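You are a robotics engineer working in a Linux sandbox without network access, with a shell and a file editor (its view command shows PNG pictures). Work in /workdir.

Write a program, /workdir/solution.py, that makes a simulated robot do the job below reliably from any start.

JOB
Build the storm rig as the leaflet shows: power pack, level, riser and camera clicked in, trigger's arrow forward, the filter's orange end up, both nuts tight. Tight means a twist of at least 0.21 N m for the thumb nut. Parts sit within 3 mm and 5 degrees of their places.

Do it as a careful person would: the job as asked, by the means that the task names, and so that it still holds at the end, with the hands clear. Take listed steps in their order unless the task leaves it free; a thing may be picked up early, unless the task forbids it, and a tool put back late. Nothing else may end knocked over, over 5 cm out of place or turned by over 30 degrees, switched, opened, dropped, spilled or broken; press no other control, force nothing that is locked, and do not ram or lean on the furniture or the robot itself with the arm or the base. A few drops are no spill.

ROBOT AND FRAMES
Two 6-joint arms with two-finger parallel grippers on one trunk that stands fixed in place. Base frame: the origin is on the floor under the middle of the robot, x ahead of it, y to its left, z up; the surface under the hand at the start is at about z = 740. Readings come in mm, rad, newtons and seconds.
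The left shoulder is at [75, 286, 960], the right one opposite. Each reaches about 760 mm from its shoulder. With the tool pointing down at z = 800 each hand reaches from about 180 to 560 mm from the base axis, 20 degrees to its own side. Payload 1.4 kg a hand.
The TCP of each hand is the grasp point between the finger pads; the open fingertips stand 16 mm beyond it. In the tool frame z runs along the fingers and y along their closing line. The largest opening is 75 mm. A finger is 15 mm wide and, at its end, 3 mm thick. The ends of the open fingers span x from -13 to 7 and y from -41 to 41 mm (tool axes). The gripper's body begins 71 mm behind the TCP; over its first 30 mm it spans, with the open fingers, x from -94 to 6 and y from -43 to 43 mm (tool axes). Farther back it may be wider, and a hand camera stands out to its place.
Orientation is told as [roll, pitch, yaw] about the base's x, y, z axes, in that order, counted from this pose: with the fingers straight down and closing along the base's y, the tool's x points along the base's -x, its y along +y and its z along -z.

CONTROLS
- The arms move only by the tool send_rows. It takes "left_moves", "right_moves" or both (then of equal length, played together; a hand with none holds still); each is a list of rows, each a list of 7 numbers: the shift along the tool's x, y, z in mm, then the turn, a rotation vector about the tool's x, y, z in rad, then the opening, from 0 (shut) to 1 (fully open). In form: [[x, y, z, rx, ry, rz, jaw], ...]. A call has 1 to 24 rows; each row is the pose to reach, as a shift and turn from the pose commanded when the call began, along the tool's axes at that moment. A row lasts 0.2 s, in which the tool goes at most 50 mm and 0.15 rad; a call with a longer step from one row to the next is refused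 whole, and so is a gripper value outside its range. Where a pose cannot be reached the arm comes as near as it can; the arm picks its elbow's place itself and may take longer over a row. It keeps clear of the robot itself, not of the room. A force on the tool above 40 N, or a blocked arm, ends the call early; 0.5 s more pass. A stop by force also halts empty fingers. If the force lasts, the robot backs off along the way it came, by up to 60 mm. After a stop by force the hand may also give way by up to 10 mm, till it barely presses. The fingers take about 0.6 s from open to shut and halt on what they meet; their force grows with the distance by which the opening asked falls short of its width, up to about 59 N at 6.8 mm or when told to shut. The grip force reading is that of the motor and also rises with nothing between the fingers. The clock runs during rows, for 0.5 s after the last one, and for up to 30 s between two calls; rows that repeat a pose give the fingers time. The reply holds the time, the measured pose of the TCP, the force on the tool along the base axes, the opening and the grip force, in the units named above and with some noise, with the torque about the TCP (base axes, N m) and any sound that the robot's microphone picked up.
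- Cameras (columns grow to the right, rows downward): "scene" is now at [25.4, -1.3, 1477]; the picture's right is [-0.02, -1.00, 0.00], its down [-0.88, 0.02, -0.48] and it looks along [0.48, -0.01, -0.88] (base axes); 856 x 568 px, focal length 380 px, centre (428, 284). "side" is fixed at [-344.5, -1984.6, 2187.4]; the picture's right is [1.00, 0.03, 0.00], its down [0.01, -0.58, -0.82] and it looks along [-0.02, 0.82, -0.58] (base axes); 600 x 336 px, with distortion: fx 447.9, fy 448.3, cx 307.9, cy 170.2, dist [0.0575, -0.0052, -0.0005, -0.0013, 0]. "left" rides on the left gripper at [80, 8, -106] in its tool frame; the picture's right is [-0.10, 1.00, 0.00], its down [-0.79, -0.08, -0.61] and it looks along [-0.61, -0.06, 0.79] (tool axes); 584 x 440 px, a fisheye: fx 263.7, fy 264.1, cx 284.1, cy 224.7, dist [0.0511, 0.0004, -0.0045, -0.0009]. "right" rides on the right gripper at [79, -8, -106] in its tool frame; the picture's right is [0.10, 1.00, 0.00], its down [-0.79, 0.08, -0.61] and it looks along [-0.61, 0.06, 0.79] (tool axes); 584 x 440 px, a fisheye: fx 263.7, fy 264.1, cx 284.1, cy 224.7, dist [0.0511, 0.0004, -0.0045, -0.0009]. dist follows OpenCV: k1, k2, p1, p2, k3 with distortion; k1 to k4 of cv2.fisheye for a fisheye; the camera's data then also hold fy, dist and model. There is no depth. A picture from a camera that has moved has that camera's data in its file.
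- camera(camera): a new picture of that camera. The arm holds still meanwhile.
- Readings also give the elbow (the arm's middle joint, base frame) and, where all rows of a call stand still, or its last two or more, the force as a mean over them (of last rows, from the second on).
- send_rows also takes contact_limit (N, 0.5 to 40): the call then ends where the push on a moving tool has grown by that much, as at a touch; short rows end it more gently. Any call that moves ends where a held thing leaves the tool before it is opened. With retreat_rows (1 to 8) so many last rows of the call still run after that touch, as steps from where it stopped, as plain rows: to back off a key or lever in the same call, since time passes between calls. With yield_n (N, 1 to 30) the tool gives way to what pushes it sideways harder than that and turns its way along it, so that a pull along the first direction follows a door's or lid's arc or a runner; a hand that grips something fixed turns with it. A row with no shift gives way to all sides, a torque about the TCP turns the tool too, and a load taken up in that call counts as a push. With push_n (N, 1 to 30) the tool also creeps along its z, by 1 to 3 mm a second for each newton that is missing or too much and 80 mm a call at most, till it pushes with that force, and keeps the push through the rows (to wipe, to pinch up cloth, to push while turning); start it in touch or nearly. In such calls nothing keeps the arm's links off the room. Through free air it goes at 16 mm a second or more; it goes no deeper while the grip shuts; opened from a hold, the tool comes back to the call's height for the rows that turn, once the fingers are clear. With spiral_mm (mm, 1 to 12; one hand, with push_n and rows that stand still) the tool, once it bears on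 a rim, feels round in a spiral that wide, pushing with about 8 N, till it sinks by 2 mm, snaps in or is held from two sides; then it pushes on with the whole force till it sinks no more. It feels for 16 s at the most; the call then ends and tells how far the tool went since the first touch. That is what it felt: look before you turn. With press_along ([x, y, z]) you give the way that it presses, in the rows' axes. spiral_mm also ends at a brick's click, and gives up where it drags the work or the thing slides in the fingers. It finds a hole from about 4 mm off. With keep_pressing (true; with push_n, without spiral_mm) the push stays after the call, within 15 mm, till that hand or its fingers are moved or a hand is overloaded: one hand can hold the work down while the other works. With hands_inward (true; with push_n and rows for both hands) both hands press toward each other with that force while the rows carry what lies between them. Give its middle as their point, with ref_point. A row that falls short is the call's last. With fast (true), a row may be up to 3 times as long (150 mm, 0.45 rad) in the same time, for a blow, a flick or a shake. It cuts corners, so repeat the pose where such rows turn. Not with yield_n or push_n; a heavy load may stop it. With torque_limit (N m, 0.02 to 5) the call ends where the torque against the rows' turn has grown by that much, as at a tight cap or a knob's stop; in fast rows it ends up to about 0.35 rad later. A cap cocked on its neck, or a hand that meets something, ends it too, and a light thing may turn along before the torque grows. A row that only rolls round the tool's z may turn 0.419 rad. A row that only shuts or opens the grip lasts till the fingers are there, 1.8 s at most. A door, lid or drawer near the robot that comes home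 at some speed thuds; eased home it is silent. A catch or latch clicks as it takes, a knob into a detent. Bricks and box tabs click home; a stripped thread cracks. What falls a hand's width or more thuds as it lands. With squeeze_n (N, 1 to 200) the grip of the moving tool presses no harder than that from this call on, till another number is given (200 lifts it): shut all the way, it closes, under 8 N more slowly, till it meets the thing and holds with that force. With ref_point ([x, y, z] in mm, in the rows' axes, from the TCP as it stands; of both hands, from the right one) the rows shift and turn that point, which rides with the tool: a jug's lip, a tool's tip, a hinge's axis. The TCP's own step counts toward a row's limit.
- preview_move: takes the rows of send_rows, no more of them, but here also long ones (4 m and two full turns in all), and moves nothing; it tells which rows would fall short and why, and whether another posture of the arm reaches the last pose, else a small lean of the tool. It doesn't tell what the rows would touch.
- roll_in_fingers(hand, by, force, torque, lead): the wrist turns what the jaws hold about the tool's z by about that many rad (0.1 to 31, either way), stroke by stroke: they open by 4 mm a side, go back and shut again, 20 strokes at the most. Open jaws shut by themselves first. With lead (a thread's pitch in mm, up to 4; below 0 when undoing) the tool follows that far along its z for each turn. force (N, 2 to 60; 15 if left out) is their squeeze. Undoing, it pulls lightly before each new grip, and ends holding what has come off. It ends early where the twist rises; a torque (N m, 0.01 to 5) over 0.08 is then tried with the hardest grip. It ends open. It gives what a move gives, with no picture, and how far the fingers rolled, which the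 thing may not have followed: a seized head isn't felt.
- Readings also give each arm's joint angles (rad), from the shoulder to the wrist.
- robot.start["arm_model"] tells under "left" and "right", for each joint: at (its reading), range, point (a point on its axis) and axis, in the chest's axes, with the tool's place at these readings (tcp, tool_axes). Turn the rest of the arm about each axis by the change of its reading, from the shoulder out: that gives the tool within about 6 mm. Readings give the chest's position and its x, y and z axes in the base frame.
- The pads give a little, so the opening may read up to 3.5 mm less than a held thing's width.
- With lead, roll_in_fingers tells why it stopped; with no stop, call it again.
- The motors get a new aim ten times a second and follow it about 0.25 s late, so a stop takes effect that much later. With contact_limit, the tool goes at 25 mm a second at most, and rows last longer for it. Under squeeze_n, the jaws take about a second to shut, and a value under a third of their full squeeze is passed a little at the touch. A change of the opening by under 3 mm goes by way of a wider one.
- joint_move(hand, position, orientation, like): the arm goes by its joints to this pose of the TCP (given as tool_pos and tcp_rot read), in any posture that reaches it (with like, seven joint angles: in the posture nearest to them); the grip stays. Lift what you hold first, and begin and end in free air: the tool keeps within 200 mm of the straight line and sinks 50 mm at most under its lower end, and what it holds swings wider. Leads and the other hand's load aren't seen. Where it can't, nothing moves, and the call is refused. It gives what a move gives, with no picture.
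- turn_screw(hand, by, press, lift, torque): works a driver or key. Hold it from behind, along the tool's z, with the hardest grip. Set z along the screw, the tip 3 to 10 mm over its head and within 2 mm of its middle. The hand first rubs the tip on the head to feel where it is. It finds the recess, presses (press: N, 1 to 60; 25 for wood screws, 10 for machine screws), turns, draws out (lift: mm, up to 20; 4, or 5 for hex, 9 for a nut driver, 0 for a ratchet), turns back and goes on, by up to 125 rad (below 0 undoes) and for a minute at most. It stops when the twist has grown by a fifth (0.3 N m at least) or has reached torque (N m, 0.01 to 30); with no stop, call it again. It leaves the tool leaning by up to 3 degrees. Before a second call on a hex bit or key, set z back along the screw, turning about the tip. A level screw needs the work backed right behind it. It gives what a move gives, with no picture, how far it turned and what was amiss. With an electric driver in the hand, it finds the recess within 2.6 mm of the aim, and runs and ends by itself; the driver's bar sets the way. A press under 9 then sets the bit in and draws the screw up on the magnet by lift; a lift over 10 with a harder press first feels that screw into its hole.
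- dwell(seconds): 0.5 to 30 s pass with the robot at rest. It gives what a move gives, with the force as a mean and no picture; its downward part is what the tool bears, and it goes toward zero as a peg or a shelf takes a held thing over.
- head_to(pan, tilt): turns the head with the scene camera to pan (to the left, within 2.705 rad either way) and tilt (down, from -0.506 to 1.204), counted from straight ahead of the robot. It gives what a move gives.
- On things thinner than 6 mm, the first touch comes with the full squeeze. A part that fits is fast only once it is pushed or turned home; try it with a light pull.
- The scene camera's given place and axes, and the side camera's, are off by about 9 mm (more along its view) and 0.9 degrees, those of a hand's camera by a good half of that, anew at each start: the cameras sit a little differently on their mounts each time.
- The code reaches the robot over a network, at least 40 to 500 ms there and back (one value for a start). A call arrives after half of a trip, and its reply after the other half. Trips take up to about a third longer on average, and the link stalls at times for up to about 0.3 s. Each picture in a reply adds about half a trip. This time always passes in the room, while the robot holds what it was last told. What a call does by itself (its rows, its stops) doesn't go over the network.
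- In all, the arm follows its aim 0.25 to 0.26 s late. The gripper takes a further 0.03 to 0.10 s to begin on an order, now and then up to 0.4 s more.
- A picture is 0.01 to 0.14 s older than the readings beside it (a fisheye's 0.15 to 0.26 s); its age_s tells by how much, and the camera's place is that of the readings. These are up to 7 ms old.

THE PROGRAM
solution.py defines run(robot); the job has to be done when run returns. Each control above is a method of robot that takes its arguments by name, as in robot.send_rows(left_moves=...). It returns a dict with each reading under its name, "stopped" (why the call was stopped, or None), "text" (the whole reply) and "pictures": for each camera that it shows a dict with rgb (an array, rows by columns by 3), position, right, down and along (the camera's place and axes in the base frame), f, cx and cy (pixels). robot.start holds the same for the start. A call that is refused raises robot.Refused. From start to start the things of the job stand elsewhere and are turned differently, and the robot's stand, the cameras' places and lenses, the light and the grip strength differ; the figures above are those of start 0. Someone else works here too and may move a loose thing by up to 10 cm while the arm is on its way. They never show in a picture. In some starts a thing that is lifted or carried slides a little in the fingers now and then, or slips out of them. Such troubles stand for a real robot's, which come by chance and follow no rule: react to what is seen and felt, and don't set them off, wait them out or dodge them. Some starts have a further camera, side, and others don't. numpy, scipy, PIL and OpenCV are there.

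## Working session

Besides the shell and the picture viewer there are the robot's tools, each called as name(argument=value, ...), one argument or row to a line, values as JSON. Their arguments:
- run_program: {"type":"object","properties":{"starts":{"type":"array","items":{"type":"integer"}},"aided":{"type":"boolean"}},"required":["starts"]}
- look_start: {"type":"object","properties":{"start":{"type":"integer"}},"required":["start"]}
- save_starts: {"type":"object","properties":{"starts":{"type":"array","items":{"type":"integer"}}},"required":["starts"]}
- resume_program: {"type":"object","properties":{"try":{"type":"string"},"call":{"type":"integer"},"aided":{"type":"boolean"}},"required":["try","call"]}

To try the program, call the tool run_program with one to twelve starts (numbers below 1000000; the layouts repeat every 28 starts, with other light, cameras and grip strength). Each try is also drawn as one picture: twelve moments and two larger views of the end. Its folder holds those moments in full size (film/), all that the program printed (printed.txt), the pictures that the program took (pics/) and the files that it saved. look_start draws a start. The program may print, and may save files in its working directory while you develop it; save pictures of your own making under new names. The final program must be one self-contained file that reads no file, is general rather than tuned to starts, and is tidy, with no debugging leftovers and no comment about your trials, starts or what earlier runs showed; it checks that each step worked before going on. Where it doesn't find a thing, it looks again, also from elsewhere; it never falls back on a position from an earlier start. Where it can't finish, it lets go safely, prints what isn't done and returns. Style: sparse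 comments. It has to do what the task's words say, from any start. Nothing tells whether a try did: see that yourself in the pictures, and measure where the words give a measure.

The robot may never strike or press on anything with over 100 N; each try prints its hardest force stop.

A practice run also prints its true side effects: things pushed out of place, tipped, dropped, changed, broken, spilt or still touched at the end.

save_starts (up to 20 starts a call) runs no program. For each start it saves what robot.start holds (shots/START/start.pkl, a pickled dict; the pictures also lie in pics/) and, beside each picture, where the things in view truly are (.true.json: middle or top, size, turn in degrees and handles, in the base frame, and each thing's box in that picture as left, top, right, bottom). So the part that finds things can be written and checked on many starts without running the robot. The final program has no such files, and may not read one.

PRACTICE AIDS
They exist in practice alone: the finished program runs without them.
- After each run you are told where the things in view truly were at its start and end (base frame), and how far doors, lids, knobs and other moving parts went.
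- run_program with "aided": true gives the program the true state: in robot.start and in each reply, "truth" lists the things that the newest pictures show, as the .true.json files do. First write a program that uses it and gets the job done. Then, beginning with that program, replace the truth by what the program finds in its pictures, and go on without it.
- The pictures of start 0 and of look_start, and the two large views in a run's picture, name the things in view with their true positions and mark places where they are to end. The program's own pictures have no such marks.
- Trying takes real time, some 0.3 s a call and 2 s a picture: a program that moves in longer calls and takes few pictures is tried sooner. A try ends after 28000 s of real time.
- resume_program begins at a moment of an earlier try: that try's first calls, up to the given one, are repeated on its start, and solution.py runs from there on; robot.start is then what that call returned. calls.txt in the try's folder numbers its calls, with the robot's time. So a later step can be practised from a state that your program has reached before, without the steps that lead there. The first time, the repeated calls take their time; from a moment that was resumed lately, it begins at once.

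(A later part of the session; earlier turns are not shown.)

```bash
cd /workdir && cat src/j_skills.py
```

```text
# ---------------------------------------------------------------- handling parts

Seat = namedtuple('Seat', 'base at entry drop')
GRIP_SPREAD = np.array([1.0, 0.3, 1.0, 0.01, 0.015, 0.01])
CREEP_SPREAD = np.array([0.3, 0.05, 0.3, 0.002, 0.005, 0.002])
SLIDE_SPREAD = np.array([3, 0.3, 3, 0.01, 0.08, 0.02])
SEAT_SPREAD = np.array([0.4, 0.4, 0.4, 0.006, 0.006, 0.012])
PITCH, THREAD, TIGHT = 1.25, 7.0, 0.29


def short_of(seat, part):
    return (inv(seat.base.T @ seat.at) @ part.T)[:3, 3] @ unit(seat.entry)


def mouth_of(seat):
    """How far short of its seat a part has surely entered."""
    return 0.9 * norm(seat.entry) - 3


def lies_in(seat, part):
    T = inv(seat.base.T @ seat.at) @ part.T
    return (short_of(seat, part) < mouth_of(seat) and norm(np.cross(T[:3, 3], unit(seat.entry))) < 4
            and gap(part.kind.twins, T)[1].min() < 0.2)


class Skills(Hands):
    def see_held(self, view, arm, slid):
        """Follows the part in the hand; with `slid` it is also looked for farther down and turned in the fingers."""
        part = arm.held
        self.belief.loosen(arm.grasp.slot, CREEP_SPREAD)
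        if slid:
            match, (M, spread) = self.match(view, part), self.expected(view, part)
            downs = unit(np.array([EZ, -EZ @ arm.T[:3, :3] * (1, 0, 1)]))
            moves = np.vstack([*(pose(length * downs) for length in (0, 4, 8, 12, 16)),
                               pose(8 * EZ) @ spin(1, np.array([-0.24, -0.12, 0.12, 0.24])) @ pose(-8 * EZ)])[1:]
            merits = [self.fit(match, inv(view.camera.T) @ arm.T @ move @ inv(arm.T) @ part.T, BETWEEN_VIEWS / 2).merit
                      for move in moves]
            if max(merits) > max(merits[0], self.fit(match, M, spread).merit - 0.1) + 0.18:
                arm.grasp.local = moves[np.argmax(merits)] @ arm.grasp.local
                self.belief.loosen(arm.grasp.slot, SLIDE_SPREAD)
                self.note('slid', untwist(moves[np.argmax(merits)]), np.round(merits, 2).tolist())
        if self.track(view, part, least=0.3) is False and slid:
            self.belief.loosen(arm.grasp.slot, SLIDE_SPREAD)
            self.track(view, part)

    def watch(self, arm, base=None, slid=False):
        """Looks at the part in the hand and at what it is to meet. A filter shows only edge-on."""
        before = base and base.T
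        view, _ = self.look(arm, *filter(None, [base]))
        if arm.held.kind not in FILTERS:
            self.see_held(view, arm, slid)
        if base and (base not in self.present() or norm(base.T[:3, 3] - before[:3, 3]) > 15):
            raise Setback(f'the {base.kind.name} does not stand as expected')

    def witness(self, arm, base):
        """The other hand's camera checks from the side how the part sits in the fingers."""
        other, point = self.other(arm), self.middle(arm.held)
        options = self.viewpoints(other, point, 170, 280, self.obstacles(other), 500)
        sights = unit(apply(other.kin.frames(options)[3], other.camera.local[:3, 3]) - point)
        for q in options[np.argsort(-np.abs(sights @ arm.T[:3, 1]))[:3]]:
            try:
                self.travel(other, q)
            except NoWay:
                continue
            view = self.look(other, base)[0]
            self.see_fingers(view, arm)
            before = arm.grasp.local
            self.belief.loosen(arm.grasp.slot, SLIDE_SPREAD)
            self.see_held(view, arm, True)
            self.note('witness', untwist(inv(before) @ arm.grasp.local) * np.r_[1, 1, 1, 57, 57, 57])
            return self.park(other)

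    def tool_for(self, arm, T):
        """The tool's pose that brings the held part to T."""
        return T @ inv(arm.held.T) @ arm.T

    def best_twin(self, costs, arm, grip, kind, T, layout):
        for margin in (1, 0):
            found = costs(arm, grip, kind, T, layout, margin)
            if np.isfinite(found.min()):
                return kind.twins[found.argmin()]
        raise Setback(f'there is no room for the hand at the {kind.name}')

    def actual_grip(self, arm):
        return replace(arm.grip, T=inv(arm.held.T) @ arm.T)

    def held_twin(self, costs, arm, T, base=None):
        return self.best_twin(costs, arm, self.actual_grip(arm), arm.held.kind, T, self.layout(base))

    def close_in(self, arm, thing, hold):
        """Brings the open fingers round a thing. `hold` is the tool's pose in the thing's frame."""
        def check():
            seen = self.look(arm, thing)[1][thing]
            if thing.kind.round:
                thing.local = thing.local @ spin(2, yaw_of(inv(thing.T) @ before))
            if seen is False and not self.other(arm).held or max(gap(before, thing.T) / np.array([18, 0.25])) > 1:
                raise Setback(f'the {thing.kind.name} does not stand as expected')
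            q = arm.kin.joints(backed(thing.T @ hold, np.array([0, 15, 30])))
            if clearance(arm, q, arm.jaw, without(self.obstacles(arm, thing), thing))[0].min() < -5:
                raise Setback(f'something stands in the way to the {thing.kind.name}')
        before = thing.T
        self.go(arm, backed(thing.T @ hold, BACK_OFF))
        check()
        self.reach(arm, backed(thing.T @ hold, BACK_OFF - 5), 8)
        self.reach(arm, backed(thing.T @ hold, 26), 3, 10)
        check()
        if gap(arm.T, backed(thing.T @ hold, 26))[0] > 4:
            self.reach(arm, backed(thing.T @ hold, 26), 3, 10)
        if self.straight(arm, thing.T @ hold, 6, contact_limit=14):
            self.straight(arm, backed(arm.T, 5), 6)
        self.reach(arm, thing.T @ hold, 1.3, 6, contact_limit=14)

    def back_off(self, arm, distance=BACK_OFF):
        path = line(arm.T, backed(arm.T, distance), int(distance))
        path = path[np.cumprod(joint_room(arm.kin.joints(path)) > 0) > 0]
        if len(path):
            self.straight(arm, path[-1], 14)

    def let_go(self, arm, play=4.0, distance=BACK_OFF):
        arm.held = None
        self.set_jaw(arm, open_for(arm.grip, play))
        arm.bear(0)
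        self.back_off(arm, distance)

    def take_hold(self, part, way, hold=None):
        arm, grip, kind = way.arm, way.grip, part.kind
        if hold is None:
            hold = self.best_twin(pick_costs, arm, grip.closing(), kind, part.T, without(self.layout(part), part)) @ grip.T
        arm.jaw, arm.grip, closing = open_for(grip), grip, replace(grip, T=hold).closing().T
        self.close_in(arm, part, closing)
        offset = untwist(inv(arm.T) @ part.T @ closing) * (1, 0, 1, 0, 1, 0)
        self.set_jaw(arm, 0)
        if not arm.holds():
            self.let_go(arm, 9)
            raise Setback(f'the fingers did not get hold of the {kind.name}')
        arm.held, arm.aim, arm.failures = part, arm.told(arm.q), 0
        arm.sure = grip.fine and isinstance(part.parent, (Thing, type(None))) and not part.fallen
        arm.grasp.reset(arm, twist(offset), GRIP_SPREAD * (1 if arm.sure else (2, 2, 2, 4, 3, 4)))
        part.reset(arm.grasp, inv(grip.T), np.zeros(6))
        arm.bear(kind.mass)

    def pick(self, part, way):
        kind, seated = part.kind, part.rides_on(self.plate)
        self.take_hold(part, way)
        part.haunts, sunk = [part.T], max(TABLE - apply(part.T, part.shape.skin)[:, 2].min(), 0)
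        lift = part.T[:3, :3] @ seat_offsets(kind)[2] if seated else lift_offsets(kind)[-1] + sunk * EZ
        self.reach(way.arm, pose(lift) @ way.arm.T, 4, 8)

    def put_down(self, arm, spot):
        part = arm.held
        spot = spot @ self.held_twin(pick_costs, arm, spot)
        self.go(arm, self.tool_for(arm, raised(spot, 22)))
        self.watch(arm, slid=True)
        if flat_distances(self.layout(part), apply(spot, part.shape.skin)).min() < -2:
            raise Setback(f'the spot for the {part.kind.name} is not free')
        self.reach(arm, self.tool_for(arm, raised(spot, 5)), 2, 8)
        if self.straight(arm, self.tool_for(arm, raised(spot, -5)), 3, contact_limit=5) and (part.T - spot)[2, 3] > 3:
            self.press(arm, -EZ, 4)
        part.fallen = lean_of(spot) > 0.05
        if part.fallen:
            part.reset(None, spot, ADRIFT)
        else:
            part.reset(None, levelled(part.T), on_table(3, 0.04))
        part.setbacks.clear()
        self.let_go(arm, 8)
        if self.look(arm, part)[1][part] is False:
            part.lose(fallen=True)
            raise Setback(f'the {part.kind.name} did not stay as it was set down')

    def pass_on(self, plan):
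        """One hand takes a part over from the other."""
        giver = plan.give.arm
        self.go(giver, self.tool_for(giver, plan.T))
        self.watch(giver, slid=True)
        self.take_hold(giver.held, plan.take, plan.hold)
        self.let_go(giver, 9)

    def slide_plate(self, way, goal):
        """The plate is too heavy to carry: the hand takes half of its weight and slides it. The arm gives like a spring."""
        arm, plate = way.arm, self.plate
        self.take_hold(plate, way)
        try:
            stopped = self.straight(arm, raised(arm.T, 8), 6)
            for _ in range(36):
                here, strain = levelled(plate.T), inv(arm.aim) @ arm.told(arm.q)
                steps = max(gap(here, goal) / np.array([18, 0.09]))
                if stopped or steps < 0.25 or norm(strain[:3, 3]) > 85:
                    break
                stopped = self.straight(arm, slide(here, goal, int(steps) + 2)[1] @ inv(here) @ arm.T, 10)
            self.note('strain', untwist(strain) * np.r_[1, 1, 1, 57, 57, 57], _)
            if not stopped:
                self.play(arm, line(np.eye(4), inv(arm.aim) @ arm.told(arm.q), 12))
        finally:
            plate.reset(None, levelled(plate.T), on_table(5, 0.05))
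            plate.known, plate.fallen = True, False
            self.let_go(arm, 8)
        self.look(arm, plate)

    def drag(self, part, way, shift):
        """Draws a flat part over the table with shut fingertips."""
        arm, before = way.arm, part.T
        arm.jaw = 0
        self.go(arm, raised(part.T @ way.grip.T, 25))
        for height in (12, 5):
            if not self.look(arm, part)[1][part] or norm(part.T[:3, 3] - before[:3, 3]) > 18:
                raise Setback(f'the {part.kind.name} does not stand as expected')
            self.reach(arm, pose(part.T[:3, 3] + height * EZ, before[:3, :3]) @ way.grip.T, 1.0, 6)
        self.straight(arm, raised(arm.T, -12), 3, contact_limit=4)
        self.press(arm, -EZ, 8)
        start = arm.T
        for share in np.linspace(0, 1, int(norm(shift) / 25) + 2)[1:]:
            self.straight(arm, pose(share * shift + (arm.T - start)[2, 3] * EZ) @ start, 6, push_n=8,
                          press_along=(-EZ @ arm.T[:3, :3]).tolist())
        part.reset(None, pose((arm.T - start)[:3, 3] * (1, 1, 0)) @ part.T, on_table(10, 0.1))
        self.reach(arm, raised(arm.T, 25), 5, 10)
        self.look(arm, part)

    # -- fitting

    def press(self, arm, direction, force, rows=6, **options):
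        along = direction @ arm.T[:3, :3]
        return self.play(arm, [np.eye(4)] * rows, push_n=force, press_along=along.tolist(), **options)

    def press_home(self, arm, part):
        """Presses on a part's top with shut fingertips; it then lies flat in its seat."""
        def over(height):
            return backed(pose(apply(part.T, part.kind.top) + height * EZ, turn), FINGER[0, 0])
        turn = arm.T[:3, :3]
        self.set_jaw(arm, 0)
        self.reach(arm, over(20), 3, 12)
        self.look(arm, part)
        self.reach(arm, over(8), 1.5, 8)
        self.straight(arm, over(-4), 3, contact_limit=5)
        for force in (12, 18, 24) if part.kind.clicks else (8,):
            if not self.clicked():
                self.press(arm, -EZ, force, 8)
        self.reach(arm, over(30), 6, 10)

    def engage(self, arm, seat, twin, aside, unsure):
        """One try at working the held part into its seat, aimed `aside` of the middle."""
        kind, (base, at, entry, drop) = arm.held.kind, seat
        depth, out = norm(entry), unit(entry)

        def tool(distance, up=0.0):
            return self.tool_for(arm, base.T @ at @ pose(distance * out + up * EZ + aside) @ twin)
        self.go(arm, tool(depth + HOVER, 10))
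        self.sounds.clear()
        self.watch(arm, base, slid=True)
        if unsure:
            self.witness(arm, base)
        # That a long part has slid hardly shows.
        spare = 3.5 * (kind in RACKED)
        for height, within, speed in ((6, 1.5, 8), (3, 0.9, 4)):
            self.reach(arm, tool(depth + height + spare), within, speed, contact_limit=16)
            self.watch(arm, base)
        self.note('aimed', (inv(base.T @ at) @ arm.held.T)[:3, 3])
        self.reach(arm, tool(depth + 2.5 + spare), 0.9, 4)
        self.straight(arm, tool(drop - 2), 3, contact_limit=6)
        touch = short_of(seat, arm.held)
        self.note('lowered', (inv(base.T @ at) @ arm.held.T)[:3, 3])
        if touch > max(mouth_of(seat), drop + 3):
            self.press(arm, -base.T[:3, :3] @ out, 10, spiral_mm=3)
            self.note('spiral', (inv(base.T @ at) @ arm.held.T)[:3, 3])
        if not (drop or self.clicked() or short_of(seat, arm.held) > mouth_of(seat)):
            self.press(arm, -base.T[:3, :3] @ out, 12, 8)
        self.watch(arm, base)
        self.note('seen', (inv(base.T @ at) @ arm.held.T)[:3, 3])
        if short_of(seat, arm.held) > depth + 1 and out[2]:
            arm.grasp.local = pose((touch - depth) * -EZ @ arm.T[:3, :3]) @ arm.grasp.local

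    def insert(self, arm, seat):
        """Brings the held part into a seat, which lies at `at` in the frame of `base`, and leaves it there."""
        part, (base, at, entry, drop) = arm.held, seat
        twin, out = self.held_twin(seat_costs, arm, base.T @ at, base), unit(entry)
        part.haunts[1:] = [base.T @ at @ pose(share * entry) @ twin for share in (0, 0.5, 1)]
        for attempt in range(4):
            doubts = attempt + arm.failures + (part.kind in RACKED) * (2 - arm.sure)
            self.engage(arm, seat, twin, np.cross(out, self.rng.normal(size=3)) * 0.5 * (attempt > 1), doubts > 1)
            short = short_of(seat, part)
            if self.clicked() or short < max(drop + 4, mouth_of(seat) * (attempt > 0)):
                self.set_seated(part, seat)
                self.let_go(arm, distance=NUT_BACK_OFF if part.kind is NUT else BACK_OFF)
                return self.finish(arm, part, seat, short > drop + 3)
            self.reach(arm, pose((norm(entry) + HOVER - short) * base.T[:3, :3] @ out) @ arm.T, 4, 8)
        raise Setback(f'the {part.kind.name} did not go home')

    def set_seated(self, part, seat):
        out, short = unit(seat.entry), short_of(seat, part) * (part.kind is NUT)
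        twin = min(part.kind.twins, key=lambda twin: gap(seat.base.T @ seat.at @ twin, part.T)[1])
        part.reset(seat.base, seat.at @ pose(short * out) @ twin, SEAT_SPREAD + 1.5 * np.r_[out, 0, 0, 0])
        part.fallen = False

    def finish(self, arm, part, seat, doubtful):
        """Checks a part that has been left in its seat, and presses it home if need be."""
        kind, seen = part.kind, self.look(arm, part)[1][part]
        self.note('left', (inv(seat.base.T @ seat.at) @ part.T)[:3, 3], self.sounds, seen)
        if kind.top and (not self.clicked() if kind.clicks else doubtful or seen is False or short_of(seat, part) > 2):
            self.press_home(arm, part)
            seen = self.look(arm, part)[1][part]
            self.note('pressed home', (inv(seat.base.T @ seat.at) @ part.T)[:3, 3], self.sounds, seen)
        if kind.clicks and self.clicked():
            return
        if seen is False:
            part.lose(fallen=True)
        if kind.clicks or seen is False or kind is not NUT and short_of(seat, part) > 3:
            raise Setback(f'the {kind.name} is not home')

    # -- screwing

    def twist_on(self, arm, rows):
        return float(np.dot(self.play(arm, rows)[arm.name + '_ft_torque'], -arm.T[:3, 2]))

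    def stroke_range(self, arm, nut, grip):
        """The longest run of turns about a nut, clockwise, that the hand has room for."""
        yaws = np.arange(0, -4 * PI, -0.035)
        tools = pose(nut.T[:3, 3]) @ spin(2, yaws) @ grip.T
        free = set(roomy(arm, tools, open_for(grip, 5), without(self.layout(nut), nut))[0])
        runs = [list(run) for fits, run in itertools.groupby(range(len(yaws)), free.__contains__) if fits]
        return yaws[max(runs, key=len, default=[])]

    def snug(self, arm, tools, friction):
        """Turns on in small steps while the twist grows. True once the nut is tight."""
        twists = []
        for before, T in itertools.pairwise(arm.told(arm.kin.joints(tools))):
            twists.append(self.twist_on(arm, [inv(before) @ T] * 2) - friction)
            if len(twists) > 2 and np.mean(twists[-3:]) > TIGHT:
                self.note('snug', np.round(twists, 2).tolist())
                return True
            if len(twists) > 11 and np.mean(twists[-3:]) < 0.06:
                break
        self.note('not snug', np.round(twists, 2).tolist())
        return False

    def screw(self, nut, seat):
        """Runs a nut down its stud stroke by stroke, and tightens it."""
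        def tools(turns):
            return pose(nut.T[:3, 3]) @ spin(2, turns) @ grip.T

        def place():
            return np.abs(wrap(yaws - yaw_of(arm.T @ inv(grip.T)))).argmin()
        grip, frictions = usable_grips(NUT)[0], []
        arm, yaws = max(((arm, self.stroke_range(arm, nut, grip)) for arm in self.arms), key=lambda way: len(way[1]))
        if len(yaws) < 25:
            raise Setback('there is no room to turn the nut')
        arm.grip, arm.jaw = grip, open_for(grip, 5)
        above = raised(tools(yaws), NUT_BACK_OFF - 8)
        self.go(arm, above[np.minimum(joint_room(arm.kin.joints(above)), 0.15).argmax()])
        self.look(arm, nut)
        self.reach(arm, tools(yaws[place()]), 2, 6, contact_limit=10)
        for _ in range(int(3 * THREAD / PITCH * 2 * PI / np.ptp(yaws))):
            self.follow(arm, arm.kin.joints(tools(yaws[place()::-1])))
            if self.look(arm, nut)[1][nut] is False:
                nut.lose()
                raise Setback('the nut is not on its stud')
            self.reach(arm, tools(yaws[0]), 1.2, 6)
            self.set_jaw(arm, 0)
            if not arm.holds():
                self.let_go(arm, 5, NUT_BACK_OFF)
                raise Setback('the fingers did not get hold of the nut')
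            helix = raised(tools(yaws), (yaws - yaws[0]) * PITCH / (2 * PI) - 0.5)
            tight = False
            if self.follow(arm, arm.kin.joints(helix), torque_limit=0.12):
                tight = self.snug(arm, helix[place():], np.median(frictions or 0.08))
            else:
                frictions.append(self.twist_on(arm, [np.eye(4)]))
            nut.local = raised(nut.local, (yaws[place()] - yaws[0]) * PITCH / (2 * PI))
            self.belief.loosen(nut.slot, [0.3, 0.3, 0.4, 0, 0, 0])
            self.note('stroke', np.ptp(yaws), (inv(seat.at) @ nut.local)[:3, 3], np.round(frictions[-1:], 2).tolist())
            self.set_jaw(arm, open_for(grip, 5))
            if tight:
                self.back_off(arm, NUT_BACK_OFF)
                self.look(arm, nut)
                if (inv(seat.at) @ nut.local)[2, 3] > 3:
                    raise Setback('the nut binds before it bears on the roof')
                return
        raise Setback('the nut does not get tight')
```

```bash
cd /workdir && cat src/k_job.py
```

```text
# ---------------------------------------------------------------- the job

class Builder(Skills):
    def __init__(self, robot):
        super().__init__(robot)
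        self.fitted, self.done, self.attempt, self.placed, self.stuck = {}, 0, None, None, set()

    def busy(self):
        return next((arm for arm in self.arms if arm.held), None)

    # -- looking round

    def visit(self, arms, point, span=(200, 300), eyes=()):
        """Looks at a point with a hand's camera, from another side than `eyes`. Gives the view; None if no arm can."""
        def cost(option):
            arm, q = option
            side = unit(apply(arm.kin.frames(q)[3], arm.camera.local[:3, 3]) - point)
            return norm(q - arm.q) + 12 * max((side @ unit(eye - point) for eye in eyes), default=0)
        options = [(arm, q) for arm in arms for q in self.viewpoints(arm, point, *span, self.layout())[:30 if eyes else 6]]
        for arm, q in sorted(options, key=cost)[:3]:
            try:
                self.park(self.other(arm))
                self.travel(arm, q)
            except NoWay:
                continue
            return self.look(arm)[0]
        return None

    def tour(self):
        """Gauges both arms against the plate and has a close look at every thing."""
        self.survey()
        if not self.plate.known:
            raise Setback('the plate does not show')
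        for arm in self.arms:
            for jaw in (FULL_OPENING, 30):
                arm.jaw = jaw
                self.visit([arm], self.middle(self.plate), (260, 340))
            for thing in self.loose():
                if not thing.examined and thing.kind is not LEAFLET and (thing.T[1, 3] < -40) == (arm.side > 0):
                    arm.jaw = self.rng.uniform(15, FULL_OPENING)
                    self.visit([arm], self.middle(thing))
        self.search()

    def search(self):
        """Looks with the head, and with the hands for what that does not show: first where it cannot see."""
        view = self.survey()
        points = grid(np.arange(max(self.table[0, 0], 170) + 20, 720, 40), np.arange(*self.table[:, 1], 40), [TABLE + 10])
        need = 1 + sum(8.0 * (norm(points - t.T[:3, 3]) < 90) for t in self.things if not t.known) + np.zeros(len(points))
        for _ in range(14):
            if view:
                uv, free = view.pixel(points), np.float32(self.unexplained(view))
                need *= np.where(view.shows(uv) & (view.sample(uv, free) > 0.5), 0.15, 1)
            need *= flat_distances(self.layout(), points) > 0
            if all(t.known or t.fallen for t in self.things):
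                return
            near = norm(points[:, None] - points) < 110
            best = (near @ need).argmax()
            need[near[best]] *= 0.5
            view = self.visit(self.arms, points[best], (240, 380))
            if view:
                self.find_missing(view, [0.6])

    def retrieve(self, part):
        """Looks for a part that has fallen: where the head's picture hints at it, under the hand, then all over."""
        head, fall = self.picture(), np.r_[self.middle(part)[:2], TABLE + 10]
        spots = self.odd_spots(head, part, 5)
        hints = [apply(T, part.shape.middle) for merit, T, _ in self.lying_poses(head, part, spots)[:1] if merit > 0.45]
        rest = grid(np.arange(self.table[0, 0] + 40, 680, 150), np.arange(*self.table[:, 1], 150), [TABLE + 10])
        rest = rest[np.argsort(norm(rest - fall))[:12]]
        visited = []
        for point in [*hints, fall, fall, *spots, *rest]:
            if sum(norm(point - earlier) < 70 for earlier, _ in visited) > (point is fall):
                continue
            view = self.visit(self.arms, point, (190, 300), [eye for earlier, eye in visited if norm(point - earlier) < 70])
            if view:
                visited.append((point, view.camera.T[:3, 3]))
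                guesses = self.lying_poses(view, part, self.odd_spots(view, part, 4))
                self.note('guesses', point, [(round(m, 2), apply(T, part.shape.middle).round().tolist(), round(np.degrees(lean_of(T)))) for m, T, _ in guesses[:3]])
                if guesses and guesses[0][0] > 0.33 and self.inspect(part, view, guesses):
                    return

    def inspect(self, part, view, guesses):
        """Makes out from several sides how a fallen part lies."""
        part.reset(None, guesses[0][1], 3 * ADRIFT)
        point, near = self.middle(part), 110 + 1.3 * part.shape.reach
        sights, eyes, guesses = [], [], guesses[:3]
        try:
            for again in (False, True, True):
                if again:
                    part.known = True
                    view = self.visit(self.arms, point, (near, near + 70), eyes)
                    guesses += self.lying_poses(view, part, [point - part.shape.reach / 3 * EZ * (part.kind is not POST)])[:3] if view else []
                if view:
                    sights.append((self.match(view, part), inv(view.camera.T)))
                    eyes.append(view.camera.T[:3, 3])
        finally:
            part.known = False
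        if self.decide(part, sights, guesses):
            return True
        part.not_at.append(point[:2])
        return False

    # -- making room

    def pick_ways(self, part, layout):
        def chastened(found):
            return {key: cost + 1.5 * sum(part.setbacks[k] for k in key) for key, cost in found.items()}
        found = chastened(ways(pick_costs, self.arms, part.kind, part.T, layout))
        if part.parent is None and (part.fallen or min(found.values(), default=np.inf) > 5):
            found |= chastened(odd_ways(self.arms, part.kind, part.T, layout, self.rng))
        return found

    def easy_ways(self, kind):
        return {(arm, grip): 0 for arm in self.arms for grip in usable_grips(kind) if grip.cost < 0.2}

    def take_up(self, part, way):
        self.attempt = part, way
        self.pick(part, way)

    def shift_aside(self, part, later):
        """Sets a part where it stands clear of a later layout. False if there is no way to."""
        layout = without(self.layout(part), part)
        way, spot = stopover(part.kind, self.pick_ways(part, layout), self.easy_ways(part.kind), layout, later,
                             self.table, self.rng)
        self.note('aside', part.kind.name, way and way.cost)
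        if way:
            self.take_up(part, way)
            self.put_down(way.arm, spot)
        return way is not None

    def movable(self):
        return [t for t in self.loose() if t.kind.grips and t is not self.plate and not t.fallen]

    def rig_for(self, part, plate=None):
        return rig_before(steps_of(part.kind)[-1], self.plate.T if plate is None else plate)

    def clear_the_rig(self):
        """Shifts the parts that could not be taken any more once the rig has grown beside them."""
        for part in self.movable():
            rig = self.rig_for(part)
            if can_pick(self.arms, part.kind, part.T, {}) and not can_pick(self.arms, part.kind, part.T, rig):
                self.shift_aside(part, rig)

    def get_at(self, part):
        """Draws a part nearer, or shifts a neighbour that bars the way to it. False if neither helps."""
        kind, layout = part.kind, without(self.layout(part), part)
        if part.parent is None and not part.fallen and kind.top and kind.top[2] < 20:
            way, shift = drag_plan(self.arms, kind, part.T, layout, self.rng)
            if way:
                self.note('drag', kind.name, shift, way.cost)
                self.drag(part, way, shift)
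                return True
        now = len(self.pick_ways(part, layout))
        for other in sorted(self.movable(), key=lambda t: -t.shape.reach):
            if other is not part and norm(other.T[:3, 3] - part.T[:3, 3]) < 350:
                found = self.pick_ways(part, without(layout, other))
                if len(found) > now and self.shift_aside(other, {**self.rig_for(other),
                                                                 **lane(min(found, key=found.get)[0], part.T)}):
                    return True
        return False

    def place_plate(self):
        plate = self.plate
        if self.busy():
            self.put_back(self.busy())
        goal, blockers = plate_plan(self.arms, plate, self.layout(), self.table, set(self.movable()) - self.stuck)
        self.note('plate', plate.T[:2, 3], np.degrees(yaw_of(plate.T)), goal[:2, 3], np.degrees(yaw_of(goal)), [t.kind.name for t in blockers])
        swept = {Ghost(PLATE.shape, i): (T, 10) for i, T in enumerate(slide(plate.T, goal, 6))}
        for part in blockers:
            if not (part.known and self.shift_aside(part, {**swept, **self.rig_for(part, goal)})):
                self.stuck |= {part} if part.known else set()
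                raise Setback(f'the {part.kind.name} cannot be shifted')
        if max(gap(plate.T, goal) * np.array([1, 100])) > 5:
            way = plate_way(self.arms, plate, slide(plate.T, goal, 9), self.layout())
            if way is None:
                raise Setback('the plate cannot be slid into reach')
            self.slide_plate(way, goal)
            if max(gap(plate.T, goal) * np.array([1, 200])) > 20:
                raise Setback('the plate did not follow the hand')
        self.placed = plate.T

    # -- the steps

    def seat_of(self, step):
        kind, under, at = STEPS[step]
        return Seat(self.plate if under is None else self.fitted[under], pose(at), kind.entry, kind.drop)

    def candidates(self, step):
        """The parts that may serve for a step; one that sits badly on the rig comes first."""
        parts = [t for t in self.present() if t.kind is STEPS[step][0] and t not in self.fitted.values()]
        return [t for t in parts if t.rides_on(self.plate)] or parts

    def seat_ways(self, step, part):
        base, at, _, _ = self.seat_of(step)
        return ways(seat_costs, self.arms, part.kind, base.T @ at, without(self.layout(base), part), True)

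    def passing(self, part, first, second):
        """A meeting of the hands that leads on: to a `second` way, to one that can right the part, or to any."""
        kind, layout = part.kind, without(self.layout(), part)
        grips = usable_grips(kind) + any_grips(kind)
        takers = {(arm, grip): grip.cost + cost for grip, cost in zip(grips, cost_to_go(kind, grips))
                  for arm in self.arms if cost < STAGE + PASSING}
        plan = meeting(kind, first, {**takers, **second}, layout, self.table, self.rng)
        if plan is None:
            goals = sorted(second, key=second.get)[:8]
            helpers = {(self.other(arm), grip): PASSING + grip.cost for grip in grips[-150:] for arm, goal in goals
                       if hand_gap(grip, goal) > HANDS_APART + 3}
            plan = meeting(kind, first, helpers, layout, self.table, self.rng)
        return plan

    def onward(self, part, first, second, limit=np.inf):
        """The best way on from the `first` ways to the `second`, by a spot on the table or by a meeting of the hands."""
        kind, layout, best = part.kind, without(self.layout(part), part), (limit, None, None)
        least = min(first.values(), default=np.inf) + min(second.values(), default=np.inf)
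        for rest, cost, links in sorted(zip(kind.rests, *righting(kind)), key=lambda item: item[1]):
            if least + 2 + cost < best[0]:
                takers = {(arm, grip): cost + grip.cost for arm in self.arms for grip in links} if cost else second
                way, spot = stopover(kind, first, takers, layout, {}, self.table, self.rng, rest)
                best = min(best, (way.cost + 2, way, spot) if way else best, key=lambda option: option[0])
        if least + PASSING + 4 < best[0]:
            plan = self.passing(part, first, second)
            best = min(best, (plan.cost + PASSING, plan.give, plan) if plan else best, key=lambda option: option[0])
        return best

    def choose(self, step):
        """The part to take for a step, how, and what to do with it if it has to be gripped anew."""
        options = []
        for part in self.candidates(step):
            first, second = self.pick_ways(part, without(self.layout(part), part)), self.seat_ways(step, part)
            way = best_way(first, second)
            if way:
                options.append((way.cost, way, None, part))
            if way is None or way.cost > 4 and part.kind not in RACKED:
                options.append((*self.onward(part, first, second, way.cost if way else np.inf), part))
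        return min((option for option in options if option[1]), key=lambda option: option[0], default=[None] * 4)[1:]

    def take_for(self, step):
        name = STEPS[step][0].name
        if not self.candidates(step):
            raise Setback(f'no {name} is in sight')
        way, then, part = self.choose(step)
        if way:
            self.note('step', step, name, way.arm.name, np.degrees(lean_of(part.T @ way.grip.T @ TOOL_DOWN)).round(), round(way.cost, 1), then is not None)
            self.take_up(part, way)
            self.hand_on(way.arm, then)
        elif not any(self.get_at(part) for part in self.candidates(step)):
            raise Setback(f'there is no way to bring a {name} to its place')

    def hand_on(self, arm, then):
        if isinstance(then, Meeting):
            self.note('pass', arm.held.kind.name, then.take.arm.name, then.T[:3, 3], round(then.cost, 1), then.take.grip.fine)
            self.pass_on(then)
        elif then is not None:
            self.note('down', round(np.degrees(lean_of(then))))
            self.put_down(arm, then)

    def regrip(self, arm, step):
        """Sets the held part down to take it anew, or passes it to the other hand."""
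        then = self.onward(arm.held, {(arm, self.actual_grip(arm)): 0}, self.seat_ways(step, arm.held))[2]
        if then is None:
            raise Setback(f'the {arm.held.kind.name} cannot be gripped anew')
        self.hand_on(arm, then)

    def fetch(self, step):
        """Gets the step's part into a hand, with a grip that serves at its seat."""
        kind, (base, at, _, _) = STEPS[step][0], self.seat_of(step)
        if not self.busy():
            self.clear_the_rig()
        for _ in range(9):
            arm = self.busy()
            if arm is None:
                self.take_for(step)
            elif arm.held.kind is not kind or arm.failures > 1:
                self.put_back(arm)
            elif arm.grip.fine and np.isfinite(seat_costs(arm, self.actual_grip(arm), kind, base.T @ at, self.layout(base), 0).min()):
                return arm
            else:
                self.regrip(arm, step)
        raise Setback(f'the {kind.name} cannot be gripped as its place asks')

    def put_back(self, arm):
        """Returns the held part to its stand, to a free spot on the table, or to where it lay."""
        part, kind, grip = arm.held, arm.held.kind, self.actual_grip(arm)
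        if kind in RACKED:
            stand, local = part.rack
            if np.isfinite(pick_costs(arm, grip, kind, stand.T @ local, self.layout(stand), 0).min()):
                return self.insert(arm, Seat(stand, local, (kind.lift - 8) * EZ, 0.0))
            return self.put_down(arm, part.haunts[0])
        spot = stopover(kind, {(arm, grip): 0}, self.easy_ways(kind), self.layout(part), self.rig_for(part),
                        self.table, self.rng)[1]
        self.put_down(arm, part.haunts[0] if spot is None else spot)

    def adopt(self, part, step):
        """Takes a part that has fallen into its seat as put there."""
        seat, found = self.seat_of(step), self.seat_ways(step, part)
        arm, grip = min(found, key=found.get)
        twin = self.best_twin(seat_costs, arm, grip, part.kind, seat.base.T @ seat.at, without(self.layout(seat.base), part))
        self.go(arm, backed(raised(seat.base.T @ seat.at, max(0, short_of(seat, part))) @ twin @ grip.T, NUT_BACK_OFF + 15))
        doubtful = short_of(seat, part) > 2
        self.set_seated(part, seat)
        self.finish(arm, part, seat, doubtful)

    def do_step(self, step):
        if step <= steps_of(RISER)[0] and max(gap(self.plate.T, self.placed) * np.array([1, 200])) > 18:
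            self.place_plate()
        seat = self.seat_of(step)
        if not (step in self.fitted and self.fitted[step].known):
            self.fitted.pop(step, None)
            part = next((t for t in self.candidates(step) if t.fallen and t.parent is None and lies_in(seat, t)), None)
            if part and not self.busy() and self.seat_ways(step, part):
                self.adopt(part, step)
            else:
                arm = self.fetch(step)
                part = arm.held
                self.insert(arm, seat)
            self.fitted[step] = part
        if STEPS[step][0] is NUT:
            self.screw(self.fitted[step], seat)

    # -- setbacks

    def withdraw(self, arm):
        if clearance(arm, arm.q[None], arm.opening, self.obstacles(arm))[0][0] < 12:
            self.back_off(arm, 30)
        self.park(arm)

    def recover(self, thorough):
        """Takes the hands away and looks at everything. `thorough`: what is missing may have been knocked over."""
        if self.busy():
            self.busy().failures += 1
            self.survey()
            return
        if self.attempt:
            part, way = self.attempt
            part.setbacks.update([way.arm, way.grip])
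            if part.known and part not in self.fitted.values() and (part.fallen or part.setbacks.total() == 6):
                part.haunts = [part.T]
                part.lose(fallen=True)
        self.attempt = None
        for arm in self.arms:
            self.withdraw(arm)
        self.search()
        for part in self.things:
            if not part.known and part.kind.rests and (part.fallen or thorough):
                self.retrieve(part)

    def persist(self, action, *arguments, tries=9):
        for attempt in range(tries):
            try:
                if attempt:
                    self.recover(attempt > 1)
                action(*arguments)
                self.attempt = None
                return
            except Setback as setback:
                print(f'Setback: {setback}.')
        raise Setback('too many setbacks')

    def build(self):
        self.swing_clear()
        self.persist(self.tour)
        self.persist(self.place_plate)
        for step in range(len(STEPS)):
            self.persist(self.do_step, step)
            self.done += 1

    def leave(self):
        """Lets go of what a hand still holds and takes both hands clear."""
        for arm in self.arms:
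            for action in (self.put_back, self.put_back, self.release, self.withdraw, self.withdraw):
                try:
                    if arm.held or action == self.withdraw:
                        action(arm)
                except Setback as setback:
                    print(f'Setback: {setback}.')

    def release(self, arm):
        lowest = apply(arm.held.T, arm.held.shape.skin)[:, 2].min()
        try:
            self.straight(arm, raised(arm.T, TABLE - lowest - 3), 5, contact_limit=5)
        finally:
            self.let_go(arm, 8)


def run(robot):
    builder = Builder(robot)
    try:
        builder.build()
    except Setback as setback:
        print(f'Stopped: {setback}.')
    builder.leave()
    left = [kind.name for kind, _, _ in STEPS[builder.done:]]
    print('Not done: ' + ', '.join(left) + '.' if left else 'The storm rig is built.')
```

```bash
cd /workdir && cat tmp/x_flat.py; cat tmp/x_main.py; cat mk.py; cat tmp/mo.sh; cat dev.py | head -80
```

```text
def edge_grips(kind):
    turns = np.arange(0, 4, 1 + (kind is TALL_FILTER)) * PI / 2
    T = pose((0, 1, kind.shape.middle[2]), np.roll(np.eye(3), 1, 1)) @ spin(2, turns) @ pose((0.4, 0, -16))
    return [Grip(t, 75, False, 3) for t in T]
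def tr(R,E,arm,f,tag):
    r=R.camera(camera=arm.name); R.note(tag,[(t['centre'],t['yaw'],t['tilt'],t['foot_top_z']) for t in r['truth'] if t['name']==f.kind.name],apply(arm.T,[[0,37.5,16],[0,-37.5,16]]).ravel(),arm.opening)
def main(R):
    E=Builder(R); E.swing_clear(); E.persist(E.tour)
    v=int(abs(R.start['left_tool_pos'][0])*10)
    kind=FILTERS[v%2]; f=[t for t in E.things if t.kind is kind][0]
    found=E.pick_ways(f,without(E.layout(f),f)); arm,g=min(found,key=found.get); E.pick(f,Way(0,arm,g))
    spots,room=free_spots(kind,kind.rests[0],E.layout(),E.table,E.rng,600); best=[]
    for S,rm in zip(spots,room):
        H=S@spin(0,-1.0 if S[2,1]>0 else 1.0); H=H if H[2,2]>0 else S@spin(0,1.0 if S[2,1]>0 else -1.0); H=raised(H,6)
        d=min(norm(S[:2,3]-(60,y)) for y in (-300,300))
        if rm>25 and d<430:
            c=pick_costs(arm,g,kind,H,E.layout()); best.append((c.min()-rm/30,H@kind.twins[c.argmin()]))
            if len(best)>60: break
    H=min(best,key=lambda b:b[0])[1]; E.go(arm,E.tool_for(arm,raised(H,25))); E.reach(arm,E.tool_for(arm,H),3,8)
    arm.held=None; E.set_jaw(arm,40); E.back_off(arm,70); f.haunts=[]; f.lose(fallen=True); E.attempt=None
    for trial in range(4):
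        E.recover(False); R.note('pose',f.known,E.middle(f),np.degrees(lean_of(f.T)))
        lay=without(E.layout(f),f); found={(a,g):pick_costs(a,g,kind,raised(f.T,3),lay) for a in E.arms for g in edge_grips(kind)}
        arm,g=min(found,key=lambda k:found[k].min()); c=found[arm,g]; assert np.isfinite(c.min()),'no edge grip'
        hold=kind.twins[c.argmin()]@g.T; arm.jaw=75; arm.grip=g
        mode=(v//2+trial)%4; force=(6,12)[trial//2%2]; sq=(200,15)[trial%2]; R.note('TRIAL',kind.name,'mode',mode,'force',force,'squeeze',sq)
        E.go(arm,backed(f.T@hold,55)); E.look(arm,f); E.reach(arm,backed(f.T@hold,16),1.5,8); E.look(arm,f)
        A=pose((0,37.5,16)); roll=(0.07,0.12,0.07,0.07)[mode]; T=f.T@hold@pose((0,3,0))@A@spin(0,roll)@inv(A)
        E.reach(arm,raised(T,6),.9,4); E.straight(arm,raised(T,-4),2,contact_limit=3); tr(R,E,arm,f,'down')
        if mode==2:
            E.reach(arm,raised(arm.T,0.5),.4,2); E.play(arm,np.vstack([line(np.eye(4),pose((0,-8,0)),6),[pose((0,-8,0))]*2]))
        else: E.play(arm,line(np.eye(4),pose((0,-8,0)),8),push_n=2)
        tr(R,E,arm,f,'pushed')
        rows=A@spin(0,-np.linspace(0.01,roll+0.02,9))@inv(A)
        if mode==3: rows=pose(np.outer(np.linspace(0,1,9),(0,-4,0)))@rows
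        E.play(arm,rows,push_n=force); tr(R,E,arm,f,'rolled')
        E.set_jaw(arm,0,squeeze_n=sq); E.play(arm,[np.eye(4)]*4); tr(R,E,arm,f,'shut')
        E.reach(arm,raised(arm.T,25),4,5); tr(R,E,arm,f,'lifted'); R.note('RESULT',arm.opening)
        if arm.opening>60:
            E.reach(arm,arm.T@spin(1,0.4),4,20); E.reach(arm,arm.T@spin(1,-0.4),4,20); tr(R,E,arm,f,'swung')
            E.reach(arm,raised(arm.T,-18),3,5)
        E.set_jaw(arm,75); E.reach(arm,raised(arm.T,30),4,10); tr(R,E,arm,f,'left')
        f.haunts=[f.T]; f.lose(fallen=True); f.not_at.clear()
def main(R): _run(R)
"""python mk.py [devfile] -> solution.py = src + recorder + devfile"""
import sys,glob
s=''.join(open(f).read() for f in sorted(glob.glob('src/*.py'))).rstrip()+'\n'
if len(sys.argv)>1:
    s+=open('rec.py').read()+open(sys.argv[1]).read()
open('solution.py','w').write(s)
cd /workdir; a=(); b=(); i=0; for s in "$@"; do if (( i%2 )); then b+=($s); else a+=($s); fi; i=$((i+1)); done
python tmp/mock.py ${a[@]} > tmp/mo_a.txt 2>&1 & python tmp/mock.py ${b[@]} > tmp/mo_b.txt 2>&1; wait; cat tmp/mo_a.txt tmp/mo_b.txt | uniq | cut -c1-260
import os
os.environ['OMP_NUM_THREADS']=os.environ['OPENBLAS_NUM_THREADS']='1'
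import sys,glob,pickle,json,time
from PIL import Image
for _f in sorted(glob.glob('/workdir/src/*.py')): exec(compile(open(_f).read(),_f,'exec'))
cv2.setNumThreads(1)
np.set_printoptions(precision=2,suppress=True,linewidth=200)
def logs(pat):
    out=[]
    for f in sorted(glob.glob(f'/workdir/runs/{pat}/log.pkl')):
        for tag,c,r in pickle.load(open(f,'rb')): out.append((f.split('/')[-2],tag,c,r))
    return out
def sheet(ims,cols,name='/workdir/tmp/m.png'):
    ims=list(ims); h=max(i.shape[0] for i in ims); w=max(i.shape[1] for i in ims)
    ims=[np.pad(i,((0,h-i.shape[0]),(0,w-i.shape[1]),(0,0))) for i in ims]
    while len(ims)%cols: ims.append(np.zeros_like(ims[0]))
    Image.fromarray(np.vstack([np.hstack(ims[i:i+cols]) for i in range(0,len(ims),cols)])).save(name)
PAL=[(255,0,255),(0,255,255),(0,255,0),(255,0,0)]
def zoom(view,c,span,n=500,draw=(),gamma=.7,label=None):
    """virtual camera on point c (camera frame); draw = list of uv arrays"""
    a=unit(c); D=np.linalg.norm(c); u=unit(-EX+a[0]*a) if view.fisheye is not None else unit(EX-a[0]*a); v=np.cross(a,u); s=(np.arange(n)-n/2)*span/n
    uv=view.project(c+s[None,:,None]*u+s[:,None,None]*v).astype(np.float32)
    im=cv2.remap(view.raw,uv,None,cv2.INTER_CUBIC); im=(255*np.clip(im/255,0,1)**gamma).astype(np.uint8)
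    for k,pts in enumerate(draw):
        if not len(pts): continue
        d=view.rays(pts); d=d*(D/(d@a))[:,None]; xy=np.c_[d@u,d@v]*n/span+n/2
        for x,y in xy:
            if 0<=x<n and 0<=y<n: cv2.circle(im,(int(x*16),int(y*16)),14,PAL[k%4],-1,cv2.LINE_AA,4)
    if label is not None: cv2.putText(im,str(label),(3,16),0,.55,(255,0,0),2)
    return im
def overlay(E,view,k=1.,label=None,crop=None):
    im=cv2.resize(np.clip(view.rgb*170,0,255).astype(np.uint8),None,fx=k,fy=k,interpolation=cv2.INTER_CUBIC)
    for t in E.present():
        m=Match(view,[(t.shape,np.eye(4))],E.scene(view,[t])); M=inv(view.camera.T)@t.T
        e=m.edges(M,m.nearby(M),int(np.clip(m.size(M)*2.5*k,15,250)))
        for x,y in (e.uv+.5)*k-.5: cv2.circle(im,(int(x*16),int(y*16)),9,PAL[0],-1,cv2.LINE_AA,4)
    if crop: im=np.ascontiguousarray(im[int(crop[1]*k):int(crop[3]*k),int(crop[0]*k):int(crop[2]*k)])
    if label is not None: cv2.putText(im,str(label),(3,16),0,.55,(255,0,0),2)
    return im
def truth_of(s):
    T={}
    for f in sorted(glob.glob(f'/workdir/shots/{s%28}/pics/*.true.json')):
        for t in json.load(open(f))['things']: T[(t['name'],tuple(t['centre']))]=t
    return list(T.values())
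def errors(E,truth):
    out={}
    for i,t in enumerate(E.things):
        ts=[u for u in truth if u['name']==t.kind.name]
        if t not in E.present(): out[t]=None; continue
        if not ts: continue
        c=apply(t.T,t.shape.middle); u=min(ts,key=lambda u:norm(np.array(u['centre'])-c))
        out[t]=np.r_[c-u['centre'],0 if t.kind.round else np.degrees(wrap(yaw_of(t.T)-np.radians(u['yaw']),t.kind.period))]
    return out
def short(t): return t.kind.name.split()[-1][:4]
class Still:
    def __init__(s,start): s.start=start
def calls(run):
    d=glob.glob(f'/workdir/runs/{run}')[-1]; L=pickle.load(open(d+'/calls.pkl','rb')); n=L[0][2].get('offset',0)
    F={c:sorted(glob.glob(f'{d}/pics/*_{c}.png'),key=lambda f:int(f.split('/')[-1].split('_')[0])) for c in ('left','right','scene','side')}
    for name,kw,r,t in L:
        if name=='note': continue
        r['no']=n
        for c,p in r.get('pictures',{}).items(): p['file']=F[c].pop(0) if F.get(c) else None
        n+=1
    return L
def pic(p): return {**p,'rgb':np.array(Image.open(p['file']).convert('RGB'))}
exec(open('/workdir/rec.py').read()); np.set_printoptions(precision=2)
def start_of(L): return {**L[0][2],'pictures':{k:pic(p) for k,p in L[0][2]['pictures'].items()}}
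def shots_of(E,L):
    for name,kw,r,t in L[1:]:
        if name=='note' or 'refused' in r: continue
        if 'left_tool_pos' in r: E.take(r)
        for c,p in r['pictures'].items():
            yield {a.name:a for a in E.arms}.get(c),pic(p),r
RUNS14=[f'014_start{s}' for s in (30,31,32,34,35,36,45,47,50,52,54,55)]
def moment(run,n):
    """state just before picture call n, the view, and the arm"""
    L=calls(run); k=-1; state=None
    for name,kw,r,t in L:
        if name=='note':
```

```bash
cd /workdir && ls runs | tail -30; cat tmp/mock2.py; cat show.py; cat tmp/x_smoke.py
```

```text
027_start6
027_start8
027_start9
028_start0
029_start0
029_start1
029_start10
029_start12
029_start14
029_start19
029_start4
029_start5
029_start6
029_start7
029_start8
029_start9
030_start10
031_start9
032_start0
032_start1
032_start10
032_start11
032_start2
032_start3
032_start4
032_start5
032_start6
032_start7
032_start8
032_start9
"""fallen parts mock: python tmp/mock2.py KIND[:rest,rest] seed0 nseeds"""
src=open('tmp/mock.py').read(); exec(src[:src.index('for s in map(int')])
def ready(s):
    f=f'tmp/ready{s}.pkl'; E,R=world(s)
    if not os.path.exists(f):
        E.attempt=None; E.swing_clear(); E.persist(E.place_plate); E.clear_the_rig(); [E.park(a) for a in E.arms]; open(f,'wb').write(pickle.dumps((freeze(E),R.r)))
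    b,R.r=pickle.load(open(f,'rb')); E=R.E=thaw(b,R); R.log=[]; E.placed=E.plate.T; return E,R
def case(K,ri,seed):
    rng=np.random.default_rng(seed*100+ri); s=int(rng.integers(28)); E,R=ready(s); step=steps_of(K)[0]
    for k in range(step):
        p=E.candidates(k)[-1] if k!=3 and k!=11 else E.candidates(k)[0]; se=E.seat_of(k); p.reset(se.base,se.at,SEAT_SPREAD); E.fitted[k]=p
    part=E.candidates(step)[0]; rest=K.rests[ri]; lay=without(E.layout(),part)
    for o in E.candidates(step)[1:]: o.kind_=o.kind; E.fitted[100]=o
    for _ in range(3000):
        u=rng.uniform(); xy=part.T[:2,3]*u+(1-u)*E.plate.T[:2,3]+rng.normal(size=2)*(25+_/20); T=standing(*xy,rng.uniform(-PI,PI))@rest; X=apply(T,K.shape.skin)
        if flat_distances({t:(P,0) for t,(P,_) in lay.items()},X).min()>2 and (X[:,:2]>E.table[0]).all() and (X[:,:2]<E.table[1]).all() and X[:,0].min()>175: break
    part.reset(None,T,np.r_[1,1,.3,.01,.01,.02]); part.fallen=True
    return E,R,part,step,s
def report(R):
    out=[]
    for l in R.log:
        if l[0]=='step': out.append(f'{l[3][0]}{l[4]:.0f}[{l[5]:.0f}]')
        if l[0]=='down': out.append(f'>{l[1]}')
        if l[0] in('aside','drag'): out.append({'aside':'~','drag':'DRAG'}[l[0]]+l[1].split()[-1][:4]+'X'*(l[2] is None))
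        if l[0]=='pass': out.append(f'PASS{l[2][0]}{l[4]:.0f}')
        if l[0]=='PRINT': out.append('!'+l[1][9:42])
    return ' '.join(out)
if __name__=='__main__' and len(sys.argv)>3:
  Builder.retrieve=lambda s,p:(p.reset(None,p.haunts[0],np.r_[1,1,.3,.01,.01,.02]),setattr(p,'known',True))
  Builder.clear_the_rig0=Builder.clear_the_rig
  for a in sys.argv[3:]:
    K=globals()[a.split(':')[0]]
    for ri in map(int,a.split(':')[1].split(',')) if ':' in a else [i for i,r in enumerate(K.rests) if r[2,2]<.99]:
        for seed in range(int(sys.argv[1]),int(sys.argv[1])+int(sys.argv[2])):
            pr=print; print=lambda *a:None; E,R,part,step,s=case(K,ri,seed); t0=time.time(); print=lambda *a:R.note('PRINT',*a); ok='ok'; xy=E.middle(part)[:2].round()
            try: E.persist(E.do_step,step,tries=3)
            except Setback: ok='FAIL'
            print=pr; print(a.split(':')[0],ri,f'{np.degrees(lean_of(K.rests[ri])):.0f}',f's{seed} L{s}',xy,ok,report(R)[:150],f'{time.time()-t0:.0f}s',flush=True)
"""python show.py RUNGLOB [level] [from call] [to call]: 0 notes, 1 + looks, 2 + contact calls, 3 all"""
import sys,glob,pickle,numpy as np,re
np.set_printoptions(precision=1,suppress=True,linewidth=200)
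lv=int(sys.argv[2]) if len(sys.argv)>2 else 0; a=int(sys.argv[3]) if len(sys.argv)>3 else 0; b=int(sys.argv[4]) if len(sys.argv)>4 else 1e9
def fm(x): return f'{x:.1f}' if isinstance(x,float) else re.sub(r'np.float64\(([^)]*)\)',r'\1',re.sub(r' +',' ',str(x)).replace('[ ','['))
for d in sorted(glob.glob('/workdir/runs/'+sys.argv[1])):
    print('==',d.split('/')[-1]); L=pickle.load(open(d+'/calls.pkl','rb')); n=L[0][2].get('offset',0)-1
    for name,kw,r,t in L:
        if name!='note' and 'refused' not in r: n+=1
        if not a<=n<=b: continue
        if name=='note':
            if r[0] in('state','mark') or r[0] in('look','survey','held') and lv<1: continue
            print(n,*map(fm,r))
        elif 'refused' in r: print(n,'REFUSED',r['refused'][:200])
        elif name not in('camera','start'):
            opt={k:v for k,v in kw.items() if not k.endswith('_moves') and k!='press_along'}; h='left' if 'left_moves' in kw or kw.get('hand')=='left' else 'right'
            extra=[l.replace('the force on the tool changed by as much as was asked','touch').split('; the commanded')[0] for l in r['text'].split('\n') if not re.match(r'(left|right)[_ ]|clock|chest|head pan|stops so far',l)]
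            if lv>=3 or lv>=2 and opt or r['stopped'] and lv>=1 or 'heard' in r:
                print(n,h[0],len(kw.get(h+'_moves',[])),opt or '',fm(np.array(r[h+'_tool_pos'])),'F',fm(np.array(r[h+'_wrist_force']).round()),'w',r[h+'_grip_width'],' '.join(extra)[:260])
def main(R):
    E=Builder(R); E.swing_clear(); E.persist(E.tour); E.persist(E.place_plate)
    for step in range(3): E.persist(E.do_step,step); E.done+=1
    E.leave()
```

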